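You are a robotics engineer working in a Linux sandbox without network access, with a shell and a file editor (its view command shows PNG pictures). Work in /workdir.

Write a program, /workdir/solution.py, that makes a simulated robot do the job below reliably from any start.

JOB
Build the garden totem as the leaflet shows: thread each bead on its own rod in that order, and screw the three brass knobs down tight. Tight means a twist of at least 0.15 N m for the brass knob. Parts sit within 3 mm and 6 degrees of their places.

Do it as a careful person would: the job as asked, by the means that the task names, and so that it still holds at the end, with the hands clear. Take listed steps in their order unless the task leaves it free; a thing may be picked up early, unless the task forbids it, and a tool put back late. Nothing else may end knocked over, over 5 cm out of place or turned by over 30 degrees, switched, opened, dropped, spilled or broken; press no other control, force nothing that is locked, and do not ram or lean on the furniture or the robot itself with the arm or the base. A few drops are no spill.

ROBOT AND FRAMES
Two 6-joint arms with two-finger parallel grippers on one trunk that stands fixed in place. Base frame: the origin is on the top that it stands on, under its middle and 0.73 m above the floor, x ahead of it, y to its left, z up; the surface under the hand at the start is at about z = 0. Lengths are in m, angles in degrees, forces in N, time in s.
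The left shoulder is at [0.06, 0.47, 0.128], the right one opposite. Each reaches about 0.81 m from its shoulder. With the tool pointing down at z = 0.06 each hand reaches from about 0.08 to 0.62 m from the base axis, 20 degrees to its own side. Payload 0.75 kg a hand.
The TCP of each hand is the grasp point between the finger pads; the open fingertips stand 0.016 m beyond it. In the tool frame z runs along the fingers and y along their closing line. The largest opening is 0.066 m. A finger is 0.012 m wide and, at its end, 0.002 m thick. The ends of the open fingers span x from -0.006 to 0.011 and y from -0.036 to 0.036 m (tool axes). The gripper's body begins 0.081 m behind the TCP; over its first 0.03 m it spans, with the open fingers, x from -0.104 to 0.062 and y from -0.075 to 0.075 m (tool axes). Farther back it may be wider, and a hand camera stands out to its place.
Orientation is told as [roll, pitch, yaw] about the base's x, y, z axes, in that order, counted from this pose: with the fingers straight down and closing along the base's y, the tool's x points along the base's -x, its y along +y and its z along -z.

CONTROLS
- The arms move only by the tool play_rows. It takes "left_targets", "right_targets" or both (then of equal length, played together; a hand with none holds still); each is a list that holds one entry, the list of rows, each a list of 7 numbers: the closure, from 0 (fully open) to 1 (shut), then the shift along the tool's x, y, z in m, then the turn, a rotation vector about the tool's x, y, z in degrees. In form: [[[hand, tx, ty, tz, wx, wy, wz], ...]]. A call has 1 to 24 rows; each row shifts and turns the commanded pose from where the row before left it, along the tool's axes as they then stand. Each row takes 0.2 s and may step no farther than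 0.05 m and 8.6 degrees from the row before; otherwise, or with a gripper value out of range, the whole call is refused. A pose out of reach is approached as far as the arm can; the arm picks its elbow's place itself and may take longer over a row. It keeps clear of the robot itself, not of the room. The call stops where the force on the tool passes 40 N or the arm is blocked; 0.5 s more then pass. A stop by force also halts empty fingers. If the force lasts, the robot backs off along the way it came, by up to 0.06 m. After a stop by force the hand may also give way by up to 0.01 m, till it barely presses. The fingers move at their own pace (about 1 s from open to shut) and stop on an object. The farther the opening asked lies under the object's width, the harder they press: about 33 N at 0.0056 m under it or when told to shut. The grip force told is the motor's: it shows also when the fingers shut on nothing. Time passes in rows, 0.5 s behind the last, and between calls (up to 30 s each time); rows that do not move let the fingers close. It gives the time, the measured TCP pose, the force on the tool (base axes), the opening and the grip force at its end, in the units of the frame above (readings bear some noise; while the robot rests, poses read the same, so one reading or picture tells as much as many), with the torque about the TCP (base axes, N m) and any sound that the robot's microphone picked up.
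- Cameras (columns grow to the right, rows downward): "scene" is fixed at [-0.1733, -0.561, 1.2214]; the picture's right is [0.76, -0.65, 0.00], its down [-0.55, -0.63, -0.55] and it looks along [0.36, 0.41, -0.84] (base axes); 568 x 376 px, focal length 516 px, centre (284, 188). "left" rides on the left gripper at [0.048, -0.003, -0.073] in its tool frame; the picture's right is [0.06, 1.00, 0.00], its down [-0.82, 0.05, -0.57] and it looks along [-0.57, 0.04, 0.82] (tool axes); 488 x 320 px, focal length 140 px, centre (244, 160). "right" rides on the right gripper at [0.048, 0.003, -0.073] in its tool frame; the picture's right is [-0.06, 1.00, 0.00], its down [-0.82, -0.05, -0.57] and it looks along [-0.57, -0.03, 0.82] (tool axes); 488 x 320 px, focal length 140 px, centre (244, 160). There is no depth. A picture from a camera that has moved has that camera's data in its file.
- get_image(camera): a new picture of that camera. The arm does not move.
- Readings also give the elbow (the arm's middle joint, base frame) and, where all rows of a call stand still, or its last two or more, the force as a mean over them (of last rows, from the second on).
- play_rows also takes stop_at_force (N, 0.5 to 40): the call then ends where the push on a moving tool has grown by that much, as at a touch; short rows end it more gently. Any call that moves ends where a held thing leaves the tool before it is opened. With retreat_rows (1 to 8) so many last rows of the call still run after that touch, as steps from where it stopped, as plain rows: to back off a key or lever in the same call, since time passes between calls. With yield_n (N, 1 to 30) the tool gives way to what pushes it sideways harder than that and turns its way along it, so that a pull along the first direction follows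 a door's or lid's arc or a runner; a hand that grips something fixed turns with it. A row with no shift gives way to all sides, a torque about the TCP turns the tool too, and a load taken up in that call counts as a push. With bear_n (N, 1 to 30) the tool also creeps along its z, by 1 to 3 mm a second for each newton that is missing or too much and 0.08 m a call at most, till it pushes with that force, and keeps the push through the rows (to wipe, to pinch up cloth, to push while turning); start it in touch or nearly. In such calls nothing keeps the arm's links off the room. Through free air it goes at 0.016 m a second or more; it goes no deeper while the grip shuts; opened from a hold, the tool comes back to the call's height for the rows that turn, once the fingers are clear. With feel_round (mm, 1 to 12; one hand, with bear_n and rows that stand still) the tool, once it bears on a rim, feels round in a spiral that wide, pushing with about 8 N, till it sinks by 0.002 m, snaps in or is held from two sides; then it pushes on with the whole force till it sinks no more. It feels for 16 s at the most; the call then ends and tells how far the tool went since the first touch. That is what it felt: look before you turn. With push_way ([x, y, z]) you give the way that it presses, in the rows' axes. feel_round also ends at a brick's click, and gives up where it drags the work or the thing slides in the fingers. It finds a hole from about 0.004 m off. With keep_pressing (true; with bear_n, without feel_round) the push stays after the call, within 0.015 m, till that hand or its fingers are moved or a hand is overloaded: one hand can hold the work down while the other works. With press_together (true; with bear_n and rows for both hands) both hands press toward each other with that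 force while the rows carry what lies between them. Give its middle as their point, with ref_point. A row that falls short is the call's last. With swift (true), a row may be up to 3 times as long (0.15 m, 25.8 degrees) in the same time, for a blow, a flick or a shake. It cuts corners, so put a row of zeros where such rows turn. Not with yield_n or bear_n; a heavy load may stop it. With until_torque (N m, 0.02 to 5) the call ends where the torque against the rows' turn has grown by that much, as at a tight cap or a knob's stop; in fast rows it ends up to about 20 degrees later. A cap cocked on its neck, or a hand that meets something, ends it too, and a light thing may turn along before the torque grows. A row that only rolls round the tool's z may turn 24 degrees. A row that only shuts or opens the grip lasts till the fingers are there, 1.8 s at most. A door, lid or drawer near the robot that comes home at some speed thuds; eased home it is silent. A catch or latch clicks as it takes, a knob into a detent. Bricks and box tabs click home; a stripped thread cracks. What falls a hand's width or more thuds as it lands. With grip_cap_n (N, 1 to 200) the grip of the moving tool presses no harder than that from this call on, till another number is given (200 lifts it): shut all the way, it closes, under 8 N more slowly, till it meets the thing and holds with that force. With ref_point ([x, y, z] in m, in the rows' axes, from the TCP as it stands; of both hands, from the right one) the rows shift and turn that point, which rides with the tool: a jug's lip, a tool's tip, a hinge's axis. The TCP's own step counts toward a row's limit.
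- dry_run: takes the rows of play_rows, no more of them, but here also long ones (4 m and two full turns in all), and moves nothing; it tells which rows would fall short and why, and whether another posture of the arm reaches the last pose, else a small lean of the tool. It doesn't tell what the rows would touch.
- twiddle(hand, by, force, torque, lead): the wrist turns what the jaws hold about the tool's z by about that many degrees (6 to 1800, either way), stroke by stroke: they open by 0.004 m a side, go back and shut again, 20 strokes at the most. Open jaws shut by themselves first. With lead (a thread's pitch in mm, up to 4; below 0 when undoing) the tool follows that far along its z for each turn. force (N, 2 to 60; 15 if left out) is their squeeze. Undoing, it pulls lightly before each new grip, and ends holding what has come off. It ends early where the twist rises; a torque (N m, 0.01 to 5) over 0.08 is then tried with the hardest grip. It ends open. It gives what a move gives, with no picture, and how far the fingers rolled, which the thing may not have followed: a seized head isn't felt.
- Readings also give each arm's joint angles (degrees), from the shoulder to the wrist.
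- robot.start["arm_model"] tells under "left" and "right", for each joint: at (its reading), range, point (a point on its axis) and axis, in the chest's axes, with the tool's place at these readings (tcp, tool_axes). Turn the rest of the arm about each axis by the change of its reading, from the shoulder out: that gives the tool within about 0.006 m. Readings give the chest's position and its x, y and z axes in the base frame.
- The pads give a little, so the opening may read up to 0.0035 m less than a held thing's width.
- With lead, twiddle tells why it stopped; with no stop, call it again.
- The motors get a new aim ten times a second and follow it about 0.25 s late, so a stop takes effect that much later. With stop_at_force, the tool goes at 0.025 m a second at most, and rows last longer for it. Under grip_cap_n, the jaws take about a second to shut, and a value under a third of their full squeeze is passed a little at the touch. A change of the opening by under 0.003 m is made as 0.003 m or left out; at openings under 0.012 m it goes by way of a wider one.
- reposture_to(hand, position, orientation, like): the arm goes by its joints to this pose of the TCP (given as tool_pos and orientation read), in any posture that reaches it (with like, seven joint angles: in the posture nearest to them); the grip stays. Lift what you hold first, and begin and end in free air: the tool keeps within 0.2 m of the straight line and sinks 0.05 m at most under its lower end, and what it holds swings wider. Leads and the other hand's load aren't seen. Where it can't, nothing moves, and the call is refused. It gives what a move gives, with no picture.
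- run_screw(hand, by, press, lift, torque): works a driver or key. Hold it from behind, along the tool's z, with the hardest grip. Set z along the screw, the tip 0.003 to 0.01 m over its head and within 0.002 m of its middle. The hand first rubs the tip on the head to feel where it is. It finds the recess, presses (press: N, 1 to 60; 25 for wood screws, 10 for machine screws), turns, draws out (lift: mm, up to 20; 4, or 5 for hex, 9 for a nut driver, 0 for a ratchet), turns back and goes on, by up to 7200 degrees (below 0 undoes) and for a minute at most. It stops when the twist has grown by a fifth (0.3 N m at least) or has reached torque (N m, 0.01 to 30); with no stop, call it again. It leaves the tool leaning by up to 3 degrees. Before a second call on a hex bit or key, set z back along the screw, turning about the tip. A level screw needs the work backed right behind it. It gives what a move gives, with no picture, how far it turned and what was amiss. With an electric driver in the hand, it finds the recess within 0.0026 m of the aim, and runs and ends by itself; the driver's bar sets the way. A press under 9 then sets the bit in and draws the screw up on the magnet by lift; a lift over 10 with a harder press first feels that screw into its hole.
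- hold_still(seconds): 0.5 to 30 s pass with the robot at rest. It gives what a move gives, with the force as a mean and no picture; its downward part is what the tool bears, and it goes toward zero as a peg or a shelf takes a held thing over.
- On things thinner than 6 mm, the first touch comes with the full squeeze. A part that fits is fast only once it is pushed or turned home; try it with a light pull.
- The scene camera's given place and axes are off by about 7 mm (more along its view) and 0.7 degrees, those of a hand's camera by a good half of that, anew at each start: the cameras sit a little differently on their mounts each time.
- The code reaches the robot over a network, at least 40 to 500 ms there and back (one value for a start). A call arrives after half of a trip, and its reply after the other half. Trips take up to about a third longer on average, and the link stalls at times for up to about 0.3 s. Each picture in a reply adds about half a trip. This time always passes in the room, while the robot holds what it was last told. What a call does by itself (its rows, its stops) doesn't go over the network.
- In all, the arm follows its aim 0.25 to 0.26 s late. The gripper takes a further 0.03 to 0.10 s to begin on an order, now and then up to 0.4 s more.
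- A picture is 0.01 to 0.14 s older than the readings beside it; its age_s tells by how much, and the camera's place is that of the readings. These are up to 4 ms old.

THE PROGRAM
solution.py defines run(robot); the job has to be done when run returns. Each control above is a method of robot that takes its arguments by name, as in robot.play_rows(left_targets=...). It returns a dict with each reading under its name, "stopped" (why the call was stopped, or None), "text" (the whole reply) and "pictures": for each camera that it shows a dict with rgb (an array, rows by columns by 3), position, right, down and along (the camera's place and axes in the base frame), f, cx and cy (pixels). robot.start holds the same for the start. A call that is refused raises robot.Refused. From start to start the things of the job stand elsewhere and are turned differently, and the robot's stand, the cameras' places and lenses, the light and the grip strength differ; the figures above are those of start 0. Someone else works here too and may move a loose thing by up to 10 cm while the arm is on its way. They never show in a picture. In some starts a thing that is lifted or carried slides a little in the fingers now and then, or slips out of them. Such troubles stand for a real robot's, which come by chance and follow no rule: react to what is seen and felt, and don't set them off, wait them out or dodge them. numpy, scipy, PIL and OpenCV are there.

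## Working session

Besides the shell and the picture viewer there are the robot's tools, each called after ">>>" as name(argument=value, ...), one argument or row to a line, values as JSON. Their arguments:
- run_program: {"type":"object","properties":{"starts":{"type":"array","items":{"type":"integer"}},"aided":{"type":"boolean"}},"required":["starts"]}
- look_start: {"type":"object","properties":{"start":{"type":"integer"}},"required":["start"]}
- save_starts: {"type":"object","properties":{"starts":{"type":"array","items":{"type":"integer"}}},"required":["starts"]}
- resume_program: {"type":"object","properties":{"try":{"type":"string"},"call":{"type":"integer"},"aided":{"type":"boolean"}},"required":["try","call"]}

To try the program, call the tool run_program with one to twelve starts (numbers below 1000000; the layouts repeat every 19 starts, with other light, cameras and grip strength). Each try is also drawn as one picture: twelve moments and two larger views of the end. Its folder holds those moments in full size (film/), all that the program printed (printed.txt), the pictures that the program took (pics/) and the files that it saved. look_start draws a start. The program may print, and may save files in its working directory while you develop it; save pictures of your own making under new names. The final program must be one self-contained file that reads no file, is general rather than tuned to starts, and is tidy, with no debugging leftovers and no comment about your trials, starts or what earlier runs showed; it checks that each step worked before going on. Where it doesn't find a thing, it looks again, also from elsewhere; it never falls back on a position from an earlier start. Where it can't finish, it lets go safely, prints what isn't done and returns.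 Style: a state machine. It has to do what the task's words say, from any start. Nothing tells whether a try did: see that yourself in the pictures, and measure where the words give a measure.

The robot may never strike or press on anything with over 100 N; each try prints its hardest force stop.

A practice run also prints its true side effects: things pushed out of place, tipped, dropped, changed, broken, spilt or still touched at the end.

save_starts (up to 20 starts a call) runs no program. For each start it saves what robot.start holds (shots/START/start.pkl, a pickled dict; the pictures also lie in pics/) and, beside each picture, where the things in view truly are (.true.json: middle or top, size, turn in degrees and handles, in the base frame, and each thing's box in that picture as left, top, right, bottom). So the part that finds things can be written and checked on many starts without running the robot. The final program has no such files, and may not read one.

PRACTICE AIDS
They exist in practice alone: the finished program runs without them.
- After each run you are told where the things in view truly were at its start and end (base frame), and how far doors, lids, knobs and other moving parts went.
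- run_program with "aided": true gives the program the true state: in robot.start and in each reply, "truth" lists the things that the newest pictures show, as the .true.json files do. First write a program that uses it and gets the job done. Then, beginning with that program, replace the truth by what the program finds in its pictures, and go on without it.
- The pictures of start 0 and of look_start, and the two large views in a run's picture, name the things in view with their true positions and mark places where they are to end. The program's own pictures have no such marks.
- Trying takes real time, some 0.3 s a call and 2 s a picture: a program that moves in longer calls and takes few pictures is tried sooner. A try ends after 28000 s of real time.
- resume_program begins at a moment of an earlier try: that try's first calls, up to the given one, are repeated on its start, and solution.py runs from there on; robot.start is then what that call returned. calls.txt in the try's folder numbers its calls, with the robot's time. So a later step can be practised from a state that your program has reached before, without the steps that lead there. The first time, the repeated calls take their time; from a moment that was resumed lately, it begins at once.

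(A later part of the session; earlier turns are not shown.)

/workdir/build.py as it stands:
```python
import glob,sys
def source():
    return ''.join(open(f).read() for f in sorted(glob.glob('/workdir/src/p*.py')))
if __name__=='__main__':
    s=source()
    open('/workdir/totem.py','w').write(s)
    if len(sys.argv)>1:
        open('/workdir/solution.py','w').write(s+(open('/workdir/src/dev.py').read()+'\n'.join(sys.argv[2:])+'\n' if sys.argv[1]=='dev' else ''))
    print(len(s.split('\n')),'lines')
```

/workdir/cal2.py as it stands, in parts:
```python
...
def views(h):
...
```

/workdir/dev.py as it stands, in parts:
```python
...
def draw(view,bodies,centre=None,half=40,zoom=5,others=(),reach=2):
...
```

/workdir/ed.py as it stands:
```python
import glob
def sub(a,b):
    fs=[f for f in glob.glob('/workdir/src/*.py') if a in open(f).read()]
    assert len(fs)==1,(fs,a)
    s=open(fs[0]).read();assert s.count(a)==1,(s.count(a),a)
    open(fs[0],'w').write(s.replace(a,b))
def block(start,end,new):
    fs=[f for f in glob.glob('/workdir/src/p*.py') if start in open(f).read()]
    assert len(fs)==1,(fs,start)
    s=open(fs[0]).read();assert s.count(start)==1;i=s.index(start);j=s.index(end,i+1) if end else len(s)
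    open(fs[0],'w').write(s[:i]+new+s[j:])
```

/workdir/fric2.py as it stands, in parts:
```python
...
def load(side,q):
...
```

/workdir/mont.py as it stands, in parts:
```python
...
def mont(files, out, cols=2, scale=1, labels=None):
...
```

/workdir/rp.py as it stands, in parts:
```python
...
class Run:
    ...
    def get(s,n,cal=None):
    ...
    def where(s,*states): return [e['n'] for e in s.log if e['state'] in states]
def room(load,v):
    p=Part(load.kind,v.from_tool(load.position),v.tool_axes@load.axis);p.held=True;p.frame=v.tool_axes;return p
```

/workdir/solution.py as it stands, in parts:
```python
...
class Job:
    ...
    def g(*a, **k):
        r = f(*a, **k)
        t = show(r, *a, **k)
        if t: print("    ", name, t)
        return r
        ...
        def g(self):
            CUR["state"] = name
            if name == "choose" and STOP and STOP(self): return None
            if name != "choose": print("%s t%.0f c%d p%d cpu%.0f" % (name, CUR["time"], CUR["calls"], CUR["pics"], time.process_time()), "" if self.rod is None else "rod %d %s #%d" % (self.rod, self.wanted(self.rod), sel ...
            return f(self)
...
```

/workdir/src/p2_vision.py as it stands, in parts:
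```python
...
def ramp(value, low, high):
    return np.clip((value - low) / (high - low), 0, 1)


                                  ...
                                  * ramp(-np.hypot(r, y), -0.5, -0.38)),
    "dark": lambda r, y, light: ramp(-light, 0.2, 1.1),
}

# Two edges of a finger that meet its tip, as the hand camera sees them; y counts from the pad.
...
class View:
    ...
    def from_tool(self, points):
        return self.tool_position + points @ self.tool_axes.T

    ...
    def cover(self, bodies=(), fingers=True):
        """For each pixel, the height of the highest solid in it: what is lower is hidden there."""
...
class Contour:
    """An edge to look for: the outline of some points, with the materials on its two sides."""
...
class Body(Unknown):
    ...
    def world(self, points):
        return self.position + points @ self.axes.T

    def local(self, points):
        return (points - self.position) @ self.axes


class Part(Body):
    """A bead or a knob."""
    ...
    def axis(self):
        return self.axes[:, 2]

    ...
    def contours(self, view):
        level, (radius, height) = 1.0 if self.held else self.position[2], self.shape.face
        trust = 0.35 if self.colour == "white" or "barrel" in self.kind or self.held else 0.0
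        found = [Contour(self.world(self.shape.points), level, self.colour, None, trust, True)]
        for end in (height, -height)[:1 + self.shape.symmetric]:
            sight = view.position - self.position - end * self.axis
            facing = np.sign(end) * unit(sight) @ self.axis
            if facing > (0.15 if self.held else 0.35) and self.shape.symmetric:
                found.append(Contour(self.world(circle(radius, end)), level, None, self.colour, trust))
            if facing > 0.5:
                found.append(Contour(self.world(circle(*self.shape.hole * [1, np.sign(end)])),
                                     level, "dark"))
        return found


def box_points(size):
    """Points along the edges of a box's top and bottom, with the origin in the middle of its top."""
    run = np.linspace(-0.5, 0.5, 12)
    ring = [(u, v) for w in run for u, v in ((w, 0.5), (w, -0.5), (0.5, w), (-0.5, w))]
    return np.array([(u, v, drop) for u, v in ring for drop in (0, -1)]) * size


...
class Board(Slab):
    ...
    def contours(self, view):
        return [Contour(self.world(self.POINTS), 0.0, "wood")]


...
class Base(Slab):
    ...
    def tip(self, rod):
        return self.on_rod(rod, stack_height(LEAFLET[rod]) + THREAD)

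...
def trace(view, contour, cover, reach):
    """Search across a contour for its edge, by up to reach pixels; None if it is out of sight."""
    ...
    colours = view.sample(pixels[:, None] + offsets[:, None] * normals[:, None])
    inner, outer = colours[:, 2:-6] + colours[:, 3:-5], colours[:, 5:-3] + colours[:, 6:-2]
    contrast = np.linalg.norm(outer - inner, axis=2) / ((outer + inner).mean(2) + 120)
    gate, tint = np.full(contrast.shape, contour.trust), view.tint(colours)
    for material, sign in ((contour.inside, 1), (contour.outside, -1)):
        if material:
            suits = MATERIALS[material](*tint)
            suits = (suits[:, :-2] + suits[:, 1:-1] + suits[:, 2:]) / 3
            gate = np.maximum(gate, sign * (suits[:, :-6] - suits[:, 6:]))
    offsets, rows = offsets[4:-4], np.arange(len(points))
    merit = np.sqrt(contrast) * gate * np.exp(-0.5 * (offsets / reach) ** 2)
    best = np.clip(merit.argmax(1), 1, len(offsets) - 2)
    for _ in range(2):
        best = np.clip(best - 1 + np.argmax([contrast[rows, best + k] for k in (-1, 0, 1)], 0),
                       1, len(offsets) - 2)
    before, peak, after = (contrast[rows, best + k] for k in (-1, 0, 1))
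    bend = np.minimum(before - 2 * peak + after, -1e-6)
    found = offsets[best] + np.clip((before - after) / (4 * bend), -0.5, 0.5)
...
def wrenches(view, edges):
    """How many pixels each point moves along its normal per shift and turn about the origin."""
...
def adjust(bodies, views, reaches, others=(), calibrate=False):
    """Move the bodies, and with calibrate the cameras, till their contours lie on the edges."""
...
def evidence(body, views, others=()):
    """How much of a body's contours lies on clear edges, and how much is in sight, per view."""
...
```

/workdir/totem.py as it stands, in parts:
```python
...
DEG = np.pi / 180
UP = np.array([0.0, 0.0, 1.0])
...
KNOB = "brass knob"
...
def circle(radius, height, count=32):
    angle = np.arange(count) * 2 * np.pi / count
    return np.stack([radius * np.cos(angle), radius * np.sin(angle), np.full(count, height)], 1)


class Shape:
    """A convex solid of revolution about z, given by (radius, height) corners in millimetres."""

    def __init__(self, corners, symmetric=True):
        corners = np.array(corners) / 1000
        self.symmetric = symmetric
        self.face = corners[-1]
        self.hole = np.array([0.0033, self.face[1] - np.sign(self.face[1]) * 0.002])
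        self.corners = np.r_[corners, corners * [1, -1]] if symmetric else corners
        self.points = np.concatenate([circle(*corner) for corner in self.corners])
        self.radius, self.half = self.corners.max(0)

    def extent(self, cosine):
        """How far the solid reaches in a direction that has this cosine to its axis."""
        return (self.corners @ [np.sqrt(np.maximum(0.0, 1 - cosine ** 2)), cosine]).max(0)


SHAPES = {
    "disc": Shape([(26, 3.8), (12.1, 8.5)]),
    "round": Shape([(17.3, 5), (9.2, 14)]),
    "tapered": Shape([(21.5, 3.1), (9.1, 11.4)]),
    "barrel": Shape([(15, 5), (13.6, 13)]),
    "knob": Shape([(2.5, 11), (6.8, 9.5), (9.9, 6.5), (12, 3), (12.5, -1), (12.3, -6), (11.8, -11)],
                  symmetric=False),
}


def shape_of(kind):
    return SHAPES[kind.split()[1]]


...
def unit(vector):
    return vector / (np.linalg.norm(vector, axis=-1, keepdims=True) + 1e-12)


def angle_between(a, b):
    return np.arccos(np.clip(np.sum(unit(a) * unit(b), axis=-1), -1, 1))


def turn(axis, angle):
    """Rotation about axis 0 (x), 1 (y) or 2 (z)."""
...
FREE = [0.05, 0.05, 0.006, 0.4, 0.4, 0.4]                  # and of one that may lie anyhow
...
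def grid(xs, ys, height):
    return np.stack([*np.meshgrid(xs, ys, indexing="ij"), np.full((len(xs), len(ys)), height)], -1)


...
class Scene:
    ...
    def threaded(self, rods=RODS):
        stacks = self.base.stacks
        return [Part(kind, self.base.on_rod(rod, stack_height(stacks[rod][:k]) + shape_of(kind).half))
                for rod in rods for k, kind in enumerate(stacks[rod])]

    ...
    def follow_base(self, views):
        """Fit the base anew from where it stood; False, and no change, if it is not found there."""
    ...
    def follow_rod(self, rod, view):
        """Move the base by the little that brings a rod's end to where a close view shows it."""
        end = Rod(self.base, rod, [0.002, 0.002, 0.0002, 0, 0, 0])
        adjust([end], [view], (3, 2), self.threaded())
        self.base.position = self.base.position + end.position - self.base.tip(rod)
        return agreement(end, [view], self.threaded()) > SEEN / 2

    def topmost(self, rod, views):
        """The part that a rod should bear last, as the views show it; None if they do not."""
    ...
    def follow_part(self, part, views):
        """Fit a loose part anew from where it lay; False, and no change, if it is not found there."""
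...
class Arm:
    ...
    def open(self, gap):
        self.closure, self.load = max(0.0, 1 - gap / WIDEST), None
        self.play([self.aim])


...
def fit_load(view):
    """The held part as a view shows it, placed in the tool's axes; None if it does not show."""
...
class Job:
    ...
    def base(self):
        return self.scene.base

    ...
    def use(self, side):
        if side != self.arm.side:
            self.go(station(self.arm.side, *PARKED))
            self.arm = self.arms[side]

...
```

```bash
cd /workdir && sed -n 478,628p runs/023_start3/printed.txt | cut -c1-130 | grep -v "^screw"
```

```text
     best_plan left cost 4.2 lean 28 slant 28 rod False at [470.7 -64.8 22.6] gap 43
     follow_part True 0.82 [3.4 0.2 0.4] at [474.2 -64.6 23.1]
grasp t1079 c513 p142 cpu69 rod 0 brass knob #1
     move [-1.9 -0.4 -3.4]
     centre [ 0.2 -0.5 -3.1]
     move [-1.4 -0.1 -2.7]
inspect t1090 c517 p142 cpu69 rod 0 brass knob #1
     fit_load 0.85 [ 2.6 -0.1 3.1] tilt 28 (was [1.7 0. 6. ] 28) gap 24.5
     best_plan left cost 3.2 lean 28 slant 28 rod False at [380. 360.  29.3] gap 35
put_down t1090 c518 p143 cpu69 rod 0 brass knob #1
     fit_load 0.86 [ 2.4 -0.  3.3] tilt 28 (was [ 2.6 -0.1 3.1] 28) gap 24.5
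     move [-0.9 0.9 -1.2]
     move [ 0.2 0.8 -0.3]
examine t1110 c524 p144 cpu72 rod 0 brass knob #2
     recognise True 0.71 [377.7 361.1 24.2] tilt 0
approach t1118 c529 p146 cpu72 rod 0 brass knob #2
     best_plan left cost 0.5 lean 0 slant 0 rod False at [377.7 361.1 24.2] gap 43
     follow_part True 0.91 [ 0.5 -0.4 0.3] at [378.2 360.7 24.5]
grasp t1124 c532 p147 cpu73 rod 0 brass knob #2
     move [ 0.1 0.4 -0.7]
     centre [ 0.1 0.4 -0.7]
     move [-0.3 -0.3 0.5]
inspect t1134 c535 p147 cpu73 rod 0 brass knob #2
     fit_load 0.81 [ 0.3 -0.  4.2] tilt 0 (was [-0.9 -0.  6.3] 0) gap 24.5
     best_plan left cost 0.2 lean 0 slant 0 rod True at [310.6 90.7 172.8] gap 34
aim t1134 c536 p148 cpu73 rod 0 brass knob #2
     fit_load 0.73 [0.3 0. 3.9] tilt 0 (was [ 0.3 -0.  4.2] 0) gap 24.5
     follow_base True 0.88 [-0.2 1.3 0.3] [ 0.3  0.4 -0.1]
     follow_rod True 0.32 [ 0.1 -0.2 0. ] tip [311.3 91.1 162.5]
     best_plan left cost 0.1 lean 1 slant 0 rod True at [311.4 91.1 173.5] gap 34
thread t1139 c538 p149 cpu74 rod 0 brass knob #2
     move [-1.6 0.5 0.2]
     centre [-0.4 0.4 4.3]
     move [-0.4 -0.4 0.3]
regrip t1150 c544 p149 cpu74 rod 0 brass knob #2
     topmost 0.63 [ 0.7 -0.9 6.6]
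     move [-0.7 -0.9 2.6]
     centre [-0.3 -0.6 2.8]
regrip t1165 c551 p150 cpu74 rod 0 brass knob #2
     topmost 0.71 [ 0.6 -0.4 4.7]
     move [-0.9 -0.4 4.1]
     centre [-0.5 -0.2 5.6]
regrip t1182 c560 p151 cpu74 rod 0 brass knob #2
     topmost 0.70 [ 1. -0.1 3.6]
     move [-1.3 -1.1 0.6]
     centre [-0.5 -0.  1.9]
regrip t1201 c570 p152 cpu74 rod 0 brass knob #2
     topmost 0.60 [ 1.1 -1.  3.5]
     move [-1.3 0.4 2.6]
     centre [-0.1 -0.1 2.9]
regrip t1215 c577 p153 cpu74 rod 0 brass knob #2
     topmost 0.66 [ 4.4 -0.4 2.2]
     move [-1.4 -1.1 1.8]
     centre [-1. -0.4 2.9]
regrip t1233 c587 p154 cpu74 rod 0 brass knob #2
     topmost 0.63 [ 4.6 -0.6 2.2]
     move [-0.7 -1.  2.3]
     centre [-0.2 -0.5 2.2]
regrip t1248 c594 p155 cpu74 rod 0 brass knob #2
     topmost 0.59 [ 4.6 -0.6 1. ]
     move [-0.2 -0.1 3.7]
     centre [-0.2 -0.1 3.7]
    ! 1259.7 [] stopped in row 13 (left hand): the torque grew by the amount asked; the commanded pose is now the measured one
tighten t1260 c599 p156 cpu74 rod 0 brass knob #2
twists [0.22, 0.26, 0.33, 0.29, 0.32] 0.0241
twists [0.26, 0.35, 0.37, 0.26, 0.17] 0.0234
twists [0.16, 0.3, 0.34, 0.17, 0.18] 0.0223
examine t1284 c621 p156 cpu76 rod 1 brass knob #1
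     recognise True 0.63 [514.5  7.2 15. ] tilt 48
approach t1299 c628 p158 cpu77 rod 1 brass knob #1
     best_plan left cost 4.5 lean 28 slant 20 rod False at [514.5  7.2 15. ] gap 43
     follow_part True 0.81 [-4.2 -0.8 1.9] at [510.3  6.5 16.8]
grasp t1309 c632 p159 cpu77 rod 1 brass knob #1
     move [-1.7 -2. -1.8]
     centre [-0.1 0.2 -1.5]
     move [-2.2 -2. -1.4]
inspect t1319 c636 p159 cpu77 rod 1 brass knob #1
     fit_load 0.80 [-0.9 -0.  6.7] tilt 21 (was [-0.8 -0.  7.8] 21) gap 24.5
     best_plan left cost 3.2 lean 22 slant 22 rod False at [380. 360.  26.7] gap 35
put_down t1319 c637 p160 cpu78 rod 1 brass knob #1
     fit_load 0.58 [-0.3 0.  5.8] tilt 21 (was [-0.9 -0.  6.7] 21) gap 24.5
     move [ 2.3 -1.1 5.5]
     move [-0.3 -1.3 -0.1]
examine t1334 c642 p161 cpu83 rod 1 brass knob #2
     recognise True 0.61 [384.3 360.8 27. ] tilt 176
approach t1345 c647 p163 cpu84 rod 1 brass knob #2
     best_plan left cost 9.1 lean 36 slant 140 rod False at [384.3 360.8 27. ] gap 43
     follow_part True 0.52 [ 3.8 -3. -0.1] at [388.1 357.8 26.9]
grasp t1358 c651 p164 cpu86 rod 1 brass knob #2
     move [-0.5 -0.5 0.9]
     centre [-0.5 -0.5 0.9]
     move [-0.2 -1. -1.1]
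inspect t1367 c654 p164 cpu86 rod 1 brass knob #2
     fit_load 0.78 [-1.3 -0.1 10.5] tilt 141 (was [-0.3 -0.  8.1] 141) gap 24.5
     best_plan left cost 6.6 lean 0 slant 141 rod False at [420. 360.  24.2] gap 35
put_down t1367 c655 p165 cpu86 rod 1 brass knob #2
     fit_load 0.73 [-1.3 -0.1 10.4] tilt 141 (was [-1.3 -0.1 10.5] 141) gap 24.5
     move [1. 0.9 3.1]
     move [ 0.1 -0.3 0.2]
examine t1384 c661 p166 cpu89 rod 1 brass knob #3
     recognise False 0.01 [420. 360.  24.2] tilt 141
     review found; last brass knob [406.7 364.5 33.7]
examine t1393 c666 p168 cpu95 rod 1 brass knob #4
     recognise True 0.72 [406.3 365.1 31.7] tilt 29
approach t1405 c671 p170 cpu96 rod 1 brass knob #4
     best_plan left cost 1.6 lean 28 slant 5 rod False at [406.3 365.1 31.7] gap 43
     follow_part True 0.65 [1.5 1. 0.3] at [407.8 366.1 32. ]
grasp t1422 c675 p171 cpu101 rod 1 brass knob #4
     move [-1.9 0.5 -1.1]
     centre [-0.2 0.1 -0.4]
     move [0.9 0. 2. ]
inspect t1433 c679 p171 cpu101 rod 1 brass knob #4
     fit_load 0.66 [-1.5 -0.3 10.1] tilt 0 (was [-0.9 -0.  8.9] 0) gap 24.1
     best_plan left cost 3.1 lean 6 slant 6 rod False at [380. 360.  23.5] gap 35
put_down t1433 c680 p172 cpu101 rod 1 brass knob #4
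     fit_load 0.80 [ 1. -0.  7.4] tilt 8 (was [-1.5 -0.3 10.1] 0) gap 24.1
     move [3.4 0.1 8.4]
     move [1.2 1.5 0. ]
examine t1452 c686 p173 cpu105 rod 1 brass knob #5
     recognise True 0.27 [381.7 358.2 25.6] tilt 0
approach t1462 c691 p175 cpu106 rod 1 brass knob #5
     best_plan left cost 2.1 lean 0 slant 0 rod False at [381.7 358.2 25.6] gap 43
     follow_part True 0.58 [ 2.7 -0.6 0.9] at [384.4 357.6 26.5]
grasp t1471 c694 p176 cpu109 rod 1 brass knob #5
     move [ 1. -1.1 0.4]
     centre [-0.2 0.5 0.5]
     move [ 0.9 -0.2 -0.2]
inspect t1481 c698 p176 cpu109 rod 1 brass knob #5
     fit_load 0.67 [ 2.7 -0.1 1.8] tilt 1 (was [-0.5 -0.  9.6] 1) gap 24.5
     best_plan left cost 0.6 lean 1 slant 1 rod True at [311.  11. 201.1] gap 34
aim t1481 c699 p177 cpu109 rod 1 brass knob #5
     fit_load 0.58 [ 1.1 -0.1 5.2] tilt 1 (was [ 2.7 -0.1 1.8] 1) gap 24.5
     follow_base True 0.65 [ 3.9 2. -0.8] [ 0.1 -0.  -1.5]
     follow_rod True 0.31 [ 0.1 -0.2 0. ] tip [314.8 12.7 189.4]
     best_plan left cost 0.3 lean 1 slant 1 rod True at [314.9 12.7 200.4] gap 34
thread t1491 c702 p178 cpu110 rod 1 brass knob #5
     move [ 1.3 -0.3 4.6]
     centre [ 0.4 0.1 11.4]
     move [ 1.3 0. 12.5]
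    ! 1503.6 ['heard: thud'] None
regrip t1504 c708 p178 cpu110 rod 1 brass knob #5
     topmost 0.02 None
```

```bash
cd /workdir && cat > u2.py <<'EOF'
from rp import *
def aimpic(R,n,half=75,zoom=2.6):
    v,S=R.get(n);rod=v.entry['rod'];l=fit_load(v);S.follow_base([v]);S.follow_rod(rod,v)
    c=(S.base.tip(rod)+v.from_tool(l.position))/2
    return draw(v,[S.base,room(l,v)],c,half,zoom,S.threaded())
if __name__=='__main__':
    R=Run('023_start1');R0=Run('023_start0')
    print(R.where('aim'),R0.where('aim')[-15:])
    mont([aimpic(R,63,100,2.6),aimpic(R,70,100,2.6),aimpic(R,R.where('aim')[6],100,2.6)]+[aimpic(R0,n,100,2.6) for n in R0.where('aim')[-14:-11]],'v/m.png',3,1)
EOF
python u2.py
```

```text
[23, 27, 31, 35, 39, 45, 49, 53, 59, 63, 70, 72, 74, 76, 78, 80, 82, 84] [123, 127, 129, 131, 133, 135, 137, 139, 141, 143, 145, 147, 149, 151, 153]
```

View /workdir/v/m.png

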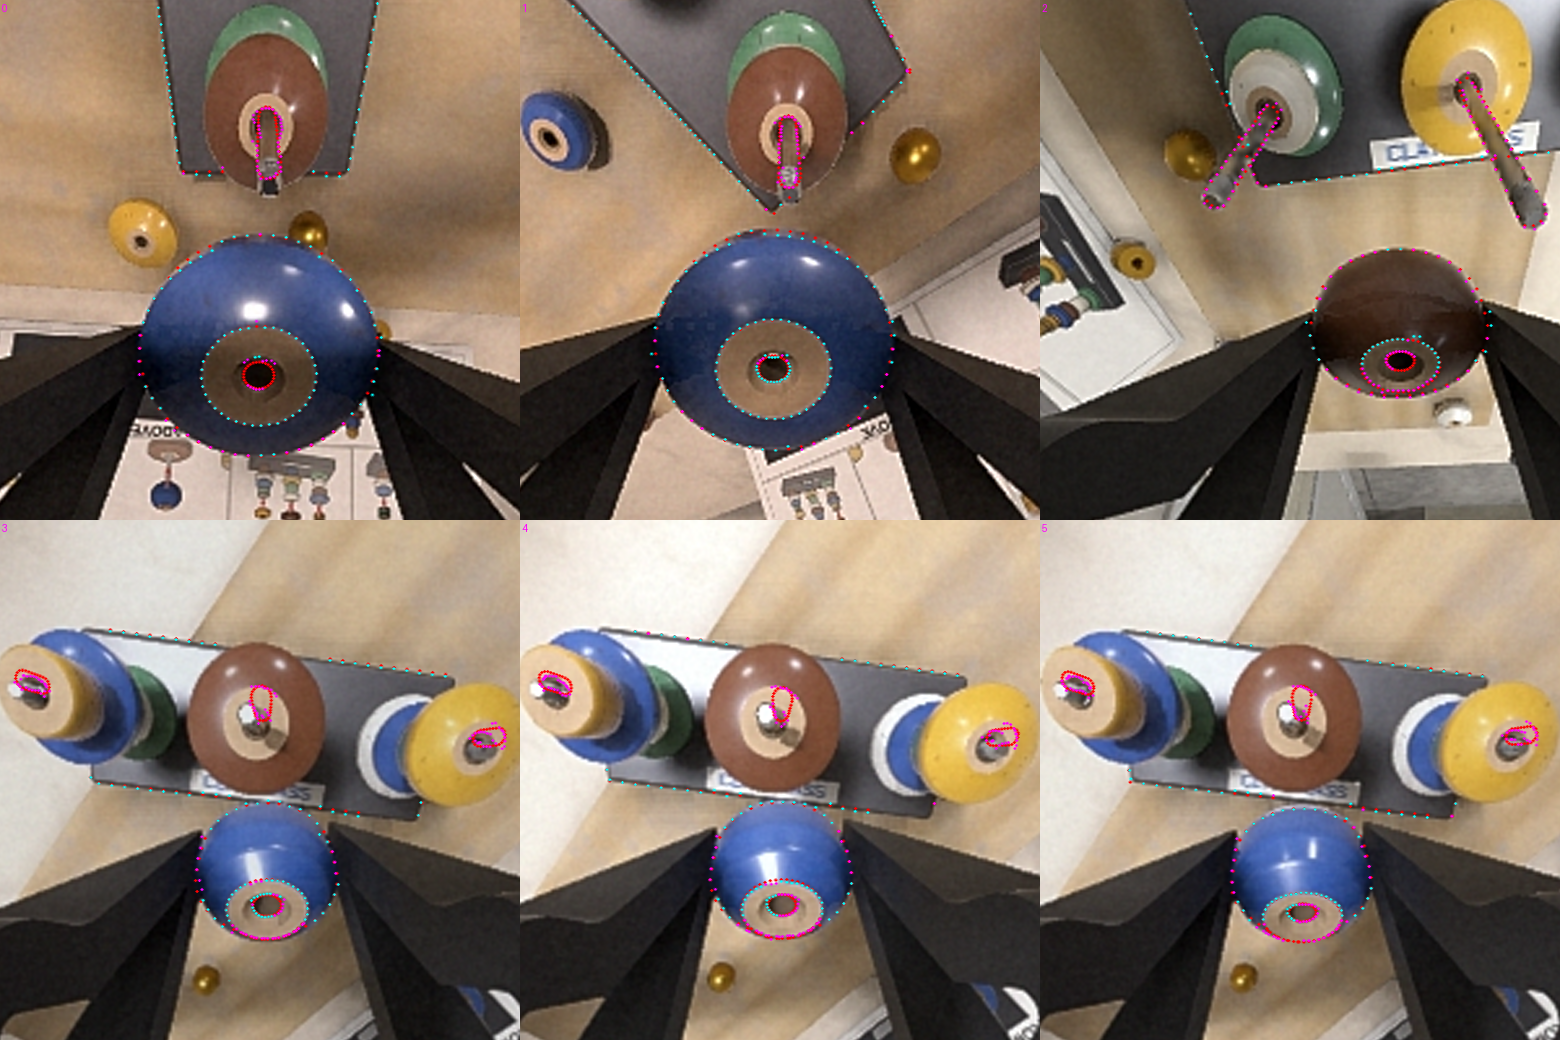

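```bash
cd /workdir && cat > u3.py <<'EOF'
from rp import *
R=Run('023_start3');ims=[];L=[]
for n in [141,143,144,145,147,148,150,156,157,158,159,160,161,162,163,164,165,166,167,168,169,170,171,172,173,174,175,176,177,178]:
    v,S=R.get(n);st=v.entry['state']
    if v.load and st!='regrip': l=fit_load(v);b=[room(l,v)];c=b[0].position
    elif st=='regrip': b=[S.topmost(0,[v])];c=b[0].position
    else:
        S2=R.get(n+(2 if R.log[n]['state']=='examine' else 1))[1];p=min(S2.loose,key=lambda p:np.linalg.norm(p.position-S.part.position)) if st=='examine' else S.part
        if st=='approach': S.follow_part(p,[v])
        b=[p];c=p.position
    ims.append(draw(v,b,c,36,3.5));L.append('%d %s'%(n,st))
mont(ims,'v/m.png',6,1,L)
EOF
python u3.py
```

```text
(no output)
```

View /workdir/v/m.png

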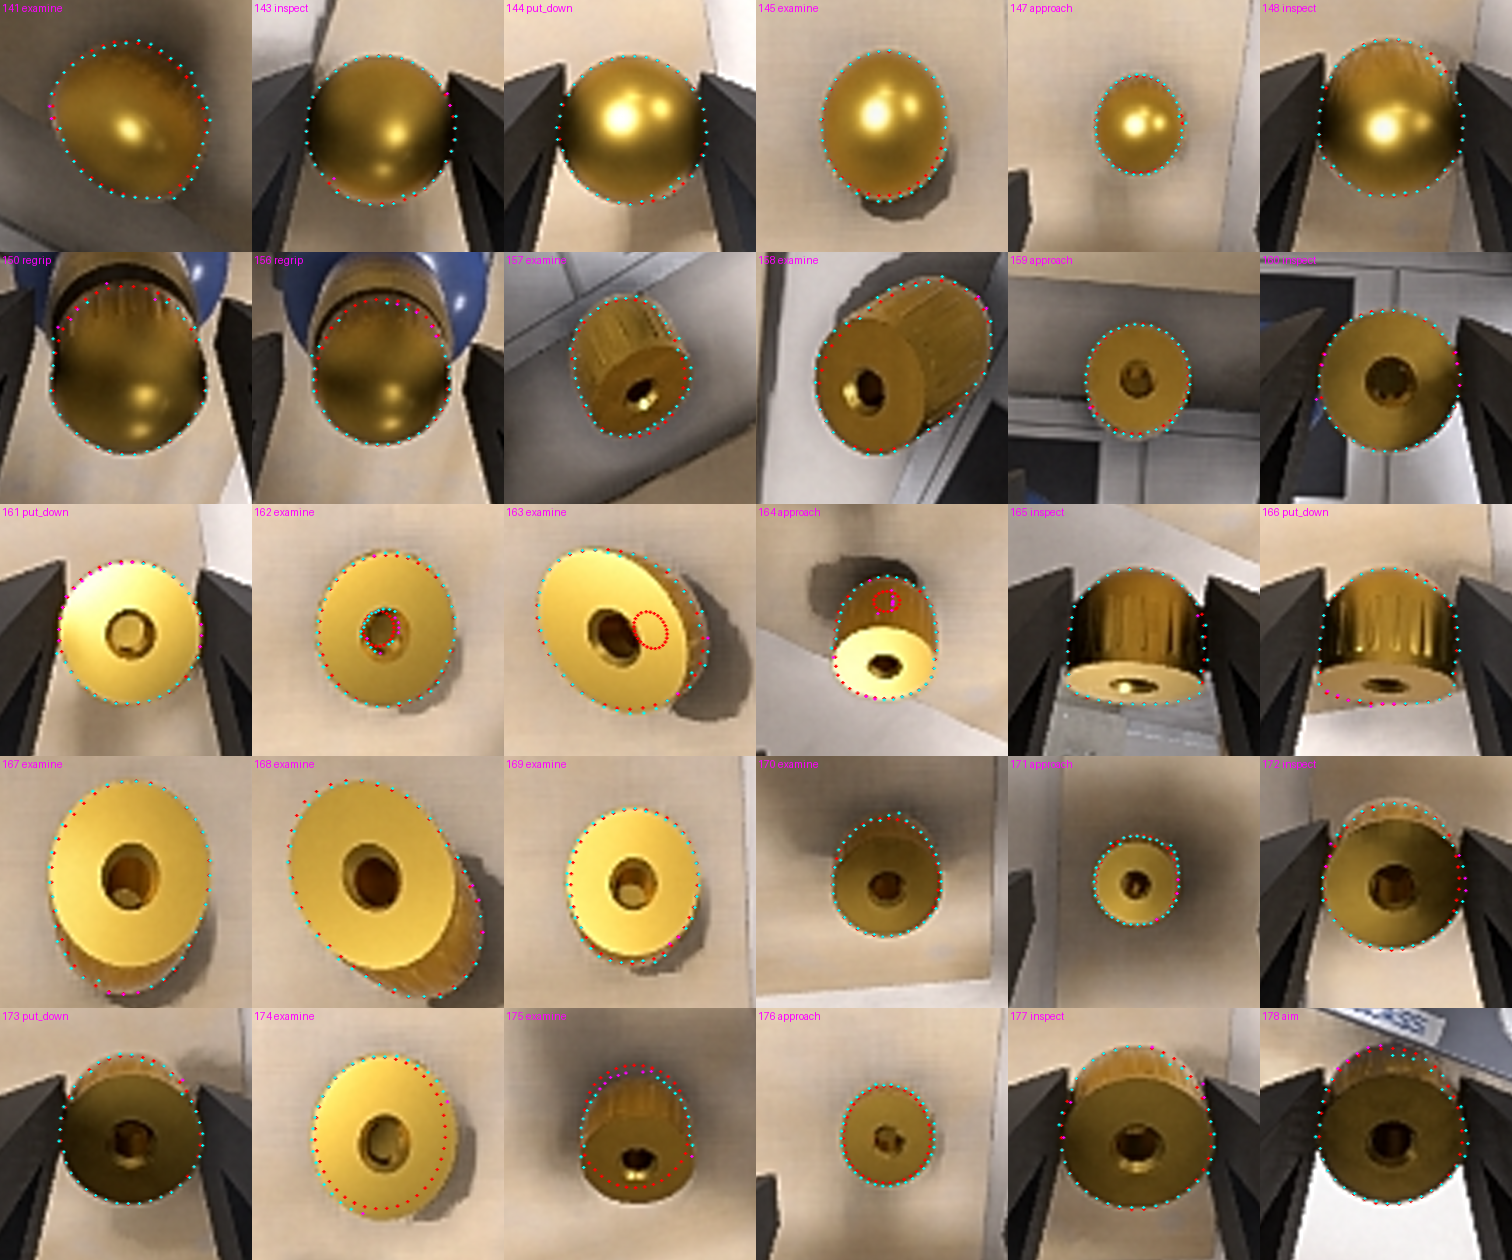

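```bash
cd /workdir && cat > u4.py <<'EOF'
from rp import *
R=Run('023_start3');ims=[];L=[]
for n in [165,166,158,164,150,148,175,168]:
    v,S=R.get(n)
    c=v.from_tool(v.load.position) if v.load else S.base.tip(0) if n==150 else S.part.position
    ims.append(draw(v,[],c,33,6));L.append('%d'%(n))
mont(ims,'v/m.png',4,1,L)
print([ (t.get('name'),t.get('middle'),t.get('size')) for t in R.log[164]['truth']][:30]); print(R.log[164]['truth'][0])
print({t['name']:t.get('size') for e in R.log for t in e['truth']})
EOF
python u4.py | cut -c1-1200
```

```text
[('totem base', None, [0.23, 0.09, 0.179]), ('disc bead', None, [0.052, 0.052, 0.017]), ('round bead', None, [0.035, 0.035, 0.028]), ('tapered bead', None, [0.043, 0.043, 0.023]), ('disc bead', None, [0.052, 0.052, 0.017]), ('barrel bead', None, [0.03, 0.03, 0.026]), ('barrel bead', None, [0.03, 0.03, 0.026]), ('disc bead', None, [0.052, 0.052, 0.017]), ('round bead', None, [0.035, 0.035, 0.028]), ('tapered bead', None, [0.043, 0.043, 0.023]), ('disc bead', None, [0.052, 0.052, 0.017]), ('round bead', None, [0.035, 0.035, 0.028]), ('disc bead', None, [0.052, 0.052, 0.017]), ('barrel bead', None, [0.03, 0.03, 0.026]), ('tapered bead', None, [0.043, 0.043, 0.023]), ('brass knob', None, [0.025, 0.025, 0.022])]
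{'name': 'totem base', 'centre': [0.312, 0.016, 0.101], 'size': [0.23, 0.09, 0.179], 'yaw': -91.0, 'tilt': 0, 'foot_top_z': [0.012, 0.191]}
{'totem base': [0.23, 0.09, 0.179], 'disc bead': [0.052, 0.052, 0.017], 'round bead': [0.035, 0.035, 0.028], 'tapered bead': [0.043, 0.043, 0.023], 'barrel bead': [0.03, 0.03, 0.026], 'brass knob': [0.025, 0.025, 0.022]}
```

View /workdir/v/m.png

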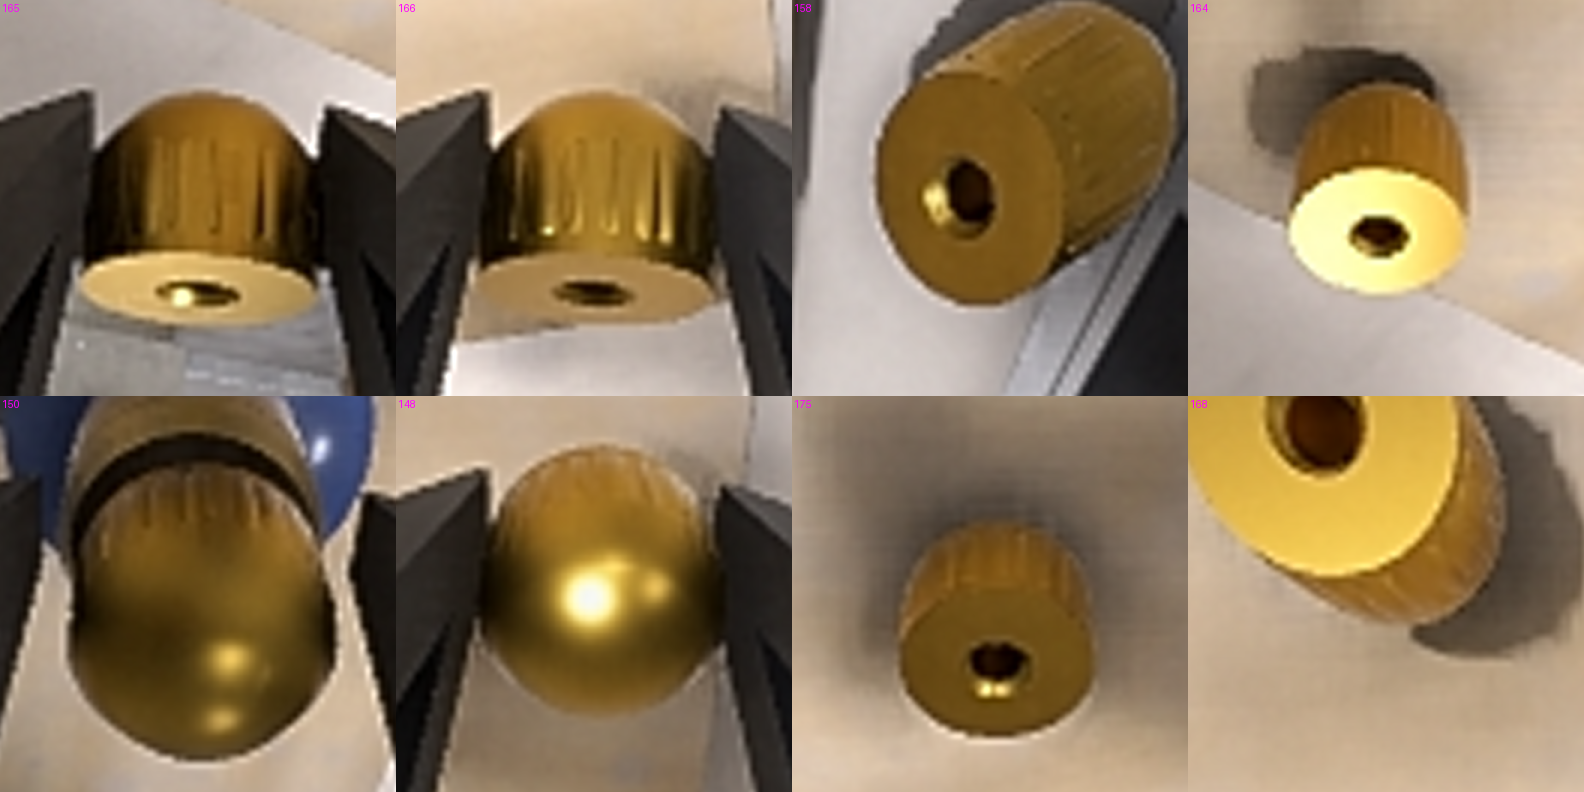

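```bash
cd /workdir && python - <<'EOF'
from rp import *
R=Run('023_start3');last=None
for e in R.log:
    k=[(t['centre'],t['tilt'],t['yaw'],t['foot_top_z']) for t in e['truth'] if 'knob' in t['name']]
    if k and k!=last and (e['n']>139 or e['n']<8): print(e['n'],e['state'],k)
    last=k
EOF
```

```text
142 approach [([0.517, 0.011, 0.012], 125, 160.0, [-0.006, 0.03])]
150 regrip [([0.517, 0.011, 0.012], 125, 160.0, [-0.006, 0.03])]
157 examine [([0.517, 0.011, 0.012], 125, 160.0, [-0.006, 0.03])]
159 approach [([0.517, 0.011, 0.012], 125, 160.0, [-0.006, 0.03])]
160 inspect [([0.501, 0.01, 0.069], 125, 162.0, [0.051, 0.087])]
161 put_down [([0.388, 0.358, 0.072], 172, 153.0, [0.059, 0.085])]
162 examine [([0.382, 0.365, 0.023], 180, 155.0, [0.012, 0.034])]
165 inspect [([0.392, 0.349, 0.079], 179, 155.0, [0.068, 0.09])]
166 put_down [([0.419, 0.364, 0.08], 144, 26.0, [0.061, 0.099])]
167 examine [([0.408, 0.368, 0.023], 157, 21.0, [0.007, 0.04])]
172 inspect [([0.396, 0.37, 0.084], 158, 27.0, [0.068, 0.1])]
173 put_down [([0.378, 0.368, 0.075], 172, -168.0, [0.062, 0.088])]
174 examine [([0.38, 0.362, 0.023], 180, -167.0, [0.012, 0.034])]
177 inspect [([0.381, 0.363, 0.083], 180, -167.0, [0.072, 0.094])]
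```

```bash
cd /workdir && cat > u5.py <<'EOF'
from rp import *
import matplotlib;matplotlib.use('Agg');import matplotlib.pyplot as plt
def collect():
    out=[]
    for name in ['023_start3','023_start0','023_start1']:
        R=Run(name);seen={}
        for n in R.where('inspect','aim','put_down','approach'):
            v,S=R.get(n)
            if v.load:
                if v.load.kind==KNOB: continue
                seen[v.load.kind]=seen.get(v.load.kind,0)+1
                if seen[v.load.kind]>4: continue
                l=fit_load(v)
                if l: out.append((v,room(l,v)))
            elif S.part.kind!=KNOB and S.follow_part(S.part,[v]): out.append((v,S.part))
    return out
def support(v,p,c,reach=3):
    e=trace(v,c,v.cover(fingers=not p.held),reach)
    if not e: return np.zeros((0,3))
    push=wrenches(v,e)[:,:3];g=np.linalg.norm(push,axis=1);n=push/g[:,None]
    return np.c_[np.arcsin(n@p.axis)/DEG,(np.sum(n*(e.points-p.position),1)+e.offsets/g)*1000,e.clarity,e.offsets/g*1000]
if __name__=='__main__':
    D=collect();fig,ax=plt.subplots(2,2,figsize=(16,11))
    for a,k in zip(ax.ravel(),['disc','round','tapered','barrel']):
        faces=[];holes_=[]
        for v,p in D:
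            if k not in p.kind: continue
            cs=p.contours(v);c=cs[0];c.trust=1.0
            s=support(v,p,c);s=s[s[:,2]>0.8] if len(s) else s
            if len(s): a.plot(s[:,0]*np.sign(p.axis[2]),s[:,3],'.',ms=3,color='r' if p.held else 'b',alpha=0.4)
            for c,l in zip(cs[1:],(faces,holes_)):
                s=support(v,p,c,2)
                if len(s) and (s[:,2]>0.5).sum()>5: l.append((p.held,np.median(s[s[:,2]>0.5,3])))
        a.set_title(k);a.grid();a.set_ylim(-2,2)
        for l in (faces,holes_):
            l=np.array(l);print(k,[np.median(l[l[:,0]==h,1]).round(2) for h in (0,1)],end=' ')
        print()
    plt.tight_layout();plt.savefig('v/m.png',dpi=85)
EOF
python u5.py
```

```text
Traceback (most recent call last):
  File "/workdir/u5.py", line 2, in <module>
    import matplotlib;matplotlib.use('Agg');import matplotlib.pyplot as plt
    ^^^^^^^^^^^^^^^^^
ModuleNotFoundError: No module named 'matplotlib'
```

```bash
cd /workdir && python - <<'EOF'
s=open('u5.py').read()
s=s.replace("import matplotlib;matplotlib.use('Agg');import matplotlib.pyplot as plt\n","")
s=s[:s.index("if __name__")]+'''if __name__=='__main__':
    D=collect();B=np.arange(-70,71,10)
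    print('bins   ',' '.join('%5d'%b for b in B[:-1]+5))
    for k in ['disc','round','tapered','barrel']:
        faces=[];holes_=[];A={0:[],1:[]}
        for v,p in D:
            if k not in p.kind: continue
            cs=p.contours(v);c=cs[0];c.trust=1.0
            s=support(v,p,c)
            if len(s): s=s[s[:,2]>0.8];s[:,0]*=np.sign(p.axis[2]);A[int(p.held)].append(s)
            for c,l in zip(cs[1:],(faces,holes_)):
                s=support(v,p,c,2)
                if len(s) and (s[:,2]>0.5).sum()>5: l.append((p.held,np.median(s[s[:,2]>0.5,3])))
        for h in (0,1):
            s=np.concatenate(A[h]);print('%-7s'%(k[:5]+str(h)),' '.join('%5.1f'%np.median(s[m,3]) if (m:=(s[:,0]>=b)&(s[:,0]<b+10)).sum()>8 else '     ' for b in B[:-1]))
        for l in (faces,holes_):
            l=np.array(l);print('   ',[float(np.median(l[l[:,0]==h,1]).round(2)) for h in (0,1)],end=' ')
        print()
'''
open('u5.py','w').write(s)
EOF
python u5.py
```

```text
bins      -65   -55   -45   -35   -25   -15    -5     5    15    25    35    45    55    65
disc0                                  -1.1  -0.3   0.1   0.1   0.0   0.1  -0.4            
disc1                      -0.0   0.1   0.1  -0.1   0.1   0.2   0.1   0.0   0.0   0.4      
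    [0.02, -0.01]     [0.1, 0.24] 
round0                            0.3  -0.2  -0.5  -0.0  -1.1  -0.7   0.0  -0.3            
round1                0.5   0.1   0.0   0.1   0.3   0.2  -0.3  -0.2   0.1   0.6  -0.1  -0.1
    [-0.02, -0.04]     [0.09, 0.12] 
taper0                           -0.2  -0.5  -0.0   0.0  -0.1   0.1   0.1   0.3            
taper1                      0.0   0.0  -0.0  -0.1   0.2   0.0   0.2   0.3   0.4   0.5      
    [0.09, 0.0]     [0.16, 0.2] 
barre0                            0.7  -0.6  -0.7   0.0   0.0   0.2         0.0            
barre1                      0.0   0.6   0.8   0.3  -0.1   0.1   0.1  -0.1  -0.1  -0.3  -0.3
    [0.18, -0.04]     [0.09, 0.14] 
```

```bash
cd /workdir && python - <<'EOF'
from ed import *
block('class Shape:','def shape_of(kind):','''class Shape:
    """A convex solid of revolution about z, given by (radius, height) corners in millimetres.

    The last corner is the rim of its flat face; hole is the rim of the hole in that face.
    """

    def __init__(self, corners, hole, symmetric=True):
        corners = np.array(corners) / 1000
        self.symmetric, self.face, self.hole = symmetric, corners[-1], np.array(hole) / 1000
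        self.corners = np.r_[corners, corners * [1, -1]] if symmetric else corners
        self.points = np.concatenate([circle(*corner) for corner in self.corners])
        self.radius, self.half = self.corners.max(0)

    def extent(self, cosine):
        """How far the solid reaches in a direction that has this cosine to its axis."""
        return (self.corners @ [np.sqrt(np.maximum(0.0, 1 - cosine ** 2)), cosine]).max(0)


SHAPES = {
    "disc": Shape([(26, 3.8), (12.1, 8.5)], (3.45, 6.5)),
    "round": Shape([(17.3, 5), (9.2, 14)], (3.45, 12)),
    "tapered": Shape([(21.5, 3.1), (9.1, 11.4)], (3.45, 9.4)),
    "barrel": Shape([(15, 5), (13.6, 13)], (3.45, 11)),
    "knob": Shape([(2, 11), (5.5, 10.1), (9, 7.9), (11.4, 5.2), (12.5, 2.5), (12.4, -11)], (4.2, -11),
                  symmetric=False),
}


''')
sub('''    "dark": lambda r, y, light: ramp(-light, 0.2, 1.1),
''','''    "dark": lambda r, y, light: ramp(-light, 0.2, 1.1),
    "shade": lambda r, y, light: -2 * light,
''')
sub('''            gate = np.maximum(gate, sign * (suits[:, :-6] - suits[:, 6:]))
''','''            gate = np.clip(sign * (suits[:, :-6] - suits[:, 6:]), gate, 1)
''')
block('''        level, (radius, height) = 1.0 if self.held''','def box_points','''        level, shape = 1.0 if self.held else self.position[2], self.shape
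        trust = 0.35 if self.colour == "white" or "barrel" in self.kind or self.held else 0.0
        found = [Contour(self.world(shape.points), level, self.colour, None, trust, solid=True)]
        eye = self.local(view.position)
        end = [1, np.sign(eye[2]) if shape.symmetric else 1]
        radius, height = shape.face * end
        facing = np.sign(height) * unit(eye - height * UP)[2]
        if shape.symmetric and facing > (0.15 if self.held else 0.35):
            found.append(Contour(self.world(circle(radius, height)), level, None, self.colour, trust))
        elif facing > 0.1 and np.hypot(*eye[:2]) > 2 * radius:
            near_half = circle(radius, height)[9:24] @ turn(2, np.arctan2(-eye[1], -eye[0])).T
            found.append(Contour(self.world(near_half), level, trust=0.5, closed=False))
        if facing > (0.5 if shape.symmetric else 0.2):
            found.append(Contour(self.world(circle(*shape.hole * end)), level,
                                 "dark" if shape.symmetric else "shade"))
        return found


''')
EOF
python build.py && cat > u6.py <<'EOF'
from u5 import *
def truthaxis(e):
    k=[t for t in e['truth'] if 'knob' in t['name']];return k[0] if k else None
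def multi(kind,place,views,held=False):
    out=[]
    for axis in [UP,-UP]+[turn(2,a*60*DEG)@turn(1,t*DEG)@UP for t in (45,90,125,155) for a in range(6)]:
        p=Part(kind,place,axis,FREE if not held else [0.004,0.0005,0.004,0.1,0.3,0.1])
        if held:
            if abs(axis@views[0].tool_axes[:,1])>0.55: continue
            y=views[0].tool_axes[:,1];p=Part(kind,place,unit(axis-y*(axis@y)),[0.004,0.0005,0.004,0.1,0.3,0.1]);p.held=True;p.frame=views[0].tool_axes
        adjust([p],views,(10,6,3,2));c,s=evidence(p,views);out.append((c-0.2*s,p))
    return sorted(out,key=lambda o:-o[0])
if __name__=='__main__':
    R=Run('023_start3');ims=[];L=[];A=[];H=[]
    for g in [(140,141),(143,),(144,),(145,146),(148,),(157,158),(160,),(161,),(162,163),(165,),(166,),(167,168),(169,170),(172,),(173,),(174,175),(177,),(178,)]:
        vs=[R.get(n)[0] for n in g];S=R.get(g[0])[1];v=vs[0]
        place=v.from_tool(v.load.position) if v.load else S.part.position
        if g[0]==167: place=np.array([0.407,0.365,0.024])
        o=multi(KNOB,place,vs,bool(v.load));s,p=o[0];t=truthaxis(v.entry)
        alt=next((x for x in o if angle_between(x[1].axis,p.axis)>25*DEG),(0,p))
        print(g,'%.0f'%(s*1000),'tilt %.0f'%(p.tilt/DEG),(p.position*1000).round(1),'truth',t and (t['tilt'],t['centre']),'alt %.0f %.0f'%(alt[0]*1000,alt[1].tilt/DEG))
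        for v in vs:
            ims.append(draw(v,[p],p.position,36,3.5));L.append(str(v.entry['n']))
            cs=p.contours(v);A.append(support(v,p,cs[0]))
            if cs[-1].inside=='shade':
                s=support(v,p,cs[-1]);H.append(np.median(s[:,3]) if len(s) else 0)
    s=np.concatenate([a for a in A if len(a)]);s=s[s[:,2]>0.4];B=np.arange(-90,91,12)
    print(' '.join('%5d'%b for b in B[:-1]+6));print(' '.join('%5.1f'%np.median(s[m,3]) if (m:=(s[:,0]>=b)&(s[:,0]<b+12)).sum()>4 else '     ' for b in B[:-1]));print(np.round(H,1))
    mont(ims,'v/m.png',6,1,L)
EOF
python u6.py
```

```text
1855 lines
(140, 141) 54 tilt 1 [470.8 -64.6  22.2] truth None alt 41 173
(143,) 52 tilt 6 [470.6 -50.5  80.2] truth (125, [0.517, 0.011, 0.012]) alt 47 173
(144,) 52 tilt 7 [393.7 358.1  84.1] truth (125, [0.517, 0.011, 0.012]) alt 46 169
(145, 146) 56 tilt 6 [377.9 361.1  23.4] truth (125, [0.517, 0.011, 0.012]) alt 45 172
(148,) 49 tilt 9 [377.2 361.2  85.5] truth (125, [0.517, 0.011, 0.012]) alt 45 173
(157, 158) 45 tilt 55 [514.2   6.6  13.9] truth (125, [0.517, 0.011, 0.012]) alt 34 42
(160,) 64 tilt 119 [501.7   5.3  69.7] truth (125, [0.501, 0.01, 0.069]) alt 51 70
(161,) 50 tilt 172 [389.7 354.1  76.8] truth (172, [0.388, 0.358, 0.072]) alt 33 9
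(162, 163) 65 tilt 176 [384.4 360.5  25.3] truth (180, [0.382, 0.365, 0.023]) alt 52 9
(165,) 65 tilt 179 [395.8 344.2  79.8] truth (179, [0.392, 0.349, 0.079]) alt 46 150
(166,) 67 tilt 145 [421.2 359.2  81.7] truth (144, [0.419, 0.364, 0.08]) alt 40 119
(167, 168) 89 tilt 158 [409.9 363.7  26.1] truth (157, [0.408, 0.368, 0.023]) alt 55 22
(169, 170) 67 tilt 157 [410.2 364.4  23.7] truth (157, [0.408, 0.368, 0.023]) alt 48 30
(172,) 68 tilt 162 [399.  366.7  85. ] truth (158, [0.396, 0.37, 0.084]) alt 46 14
(173,) 67 tilt 168 [380.5 363.3  76.8] truth (172, [0.378, 0.368, 0.075]) alt 51 13
(174, 175) 69 tilt 178 [382.  358.5  24.1] truth (180, [0.38, 0.362, 0.023]) alt 51 7
(177,) 56 tilt 178 [383.2 358.1  84.5] truth (180, [0.381, 0.363, 0.083]) alt 46 11
(178,) 54 tilt 172 [275.3   1.8 206.1] truth None alt 40 10
  -84   -72   -60   -48   -36   -24   -12     0    12    24    36    48    60    72    84
       -0.1         0.1  -0.1  -0.0   0.1   0.1  -0.0   0.0  -0.1  -0.4  -0.0            
[ 0.   0.1  0.2 -0.3  0.  -0.   0.2  0.2  0.3 -0.2  0.1 -0.2  0.2 -1.3 -1.3 -0. ]
```

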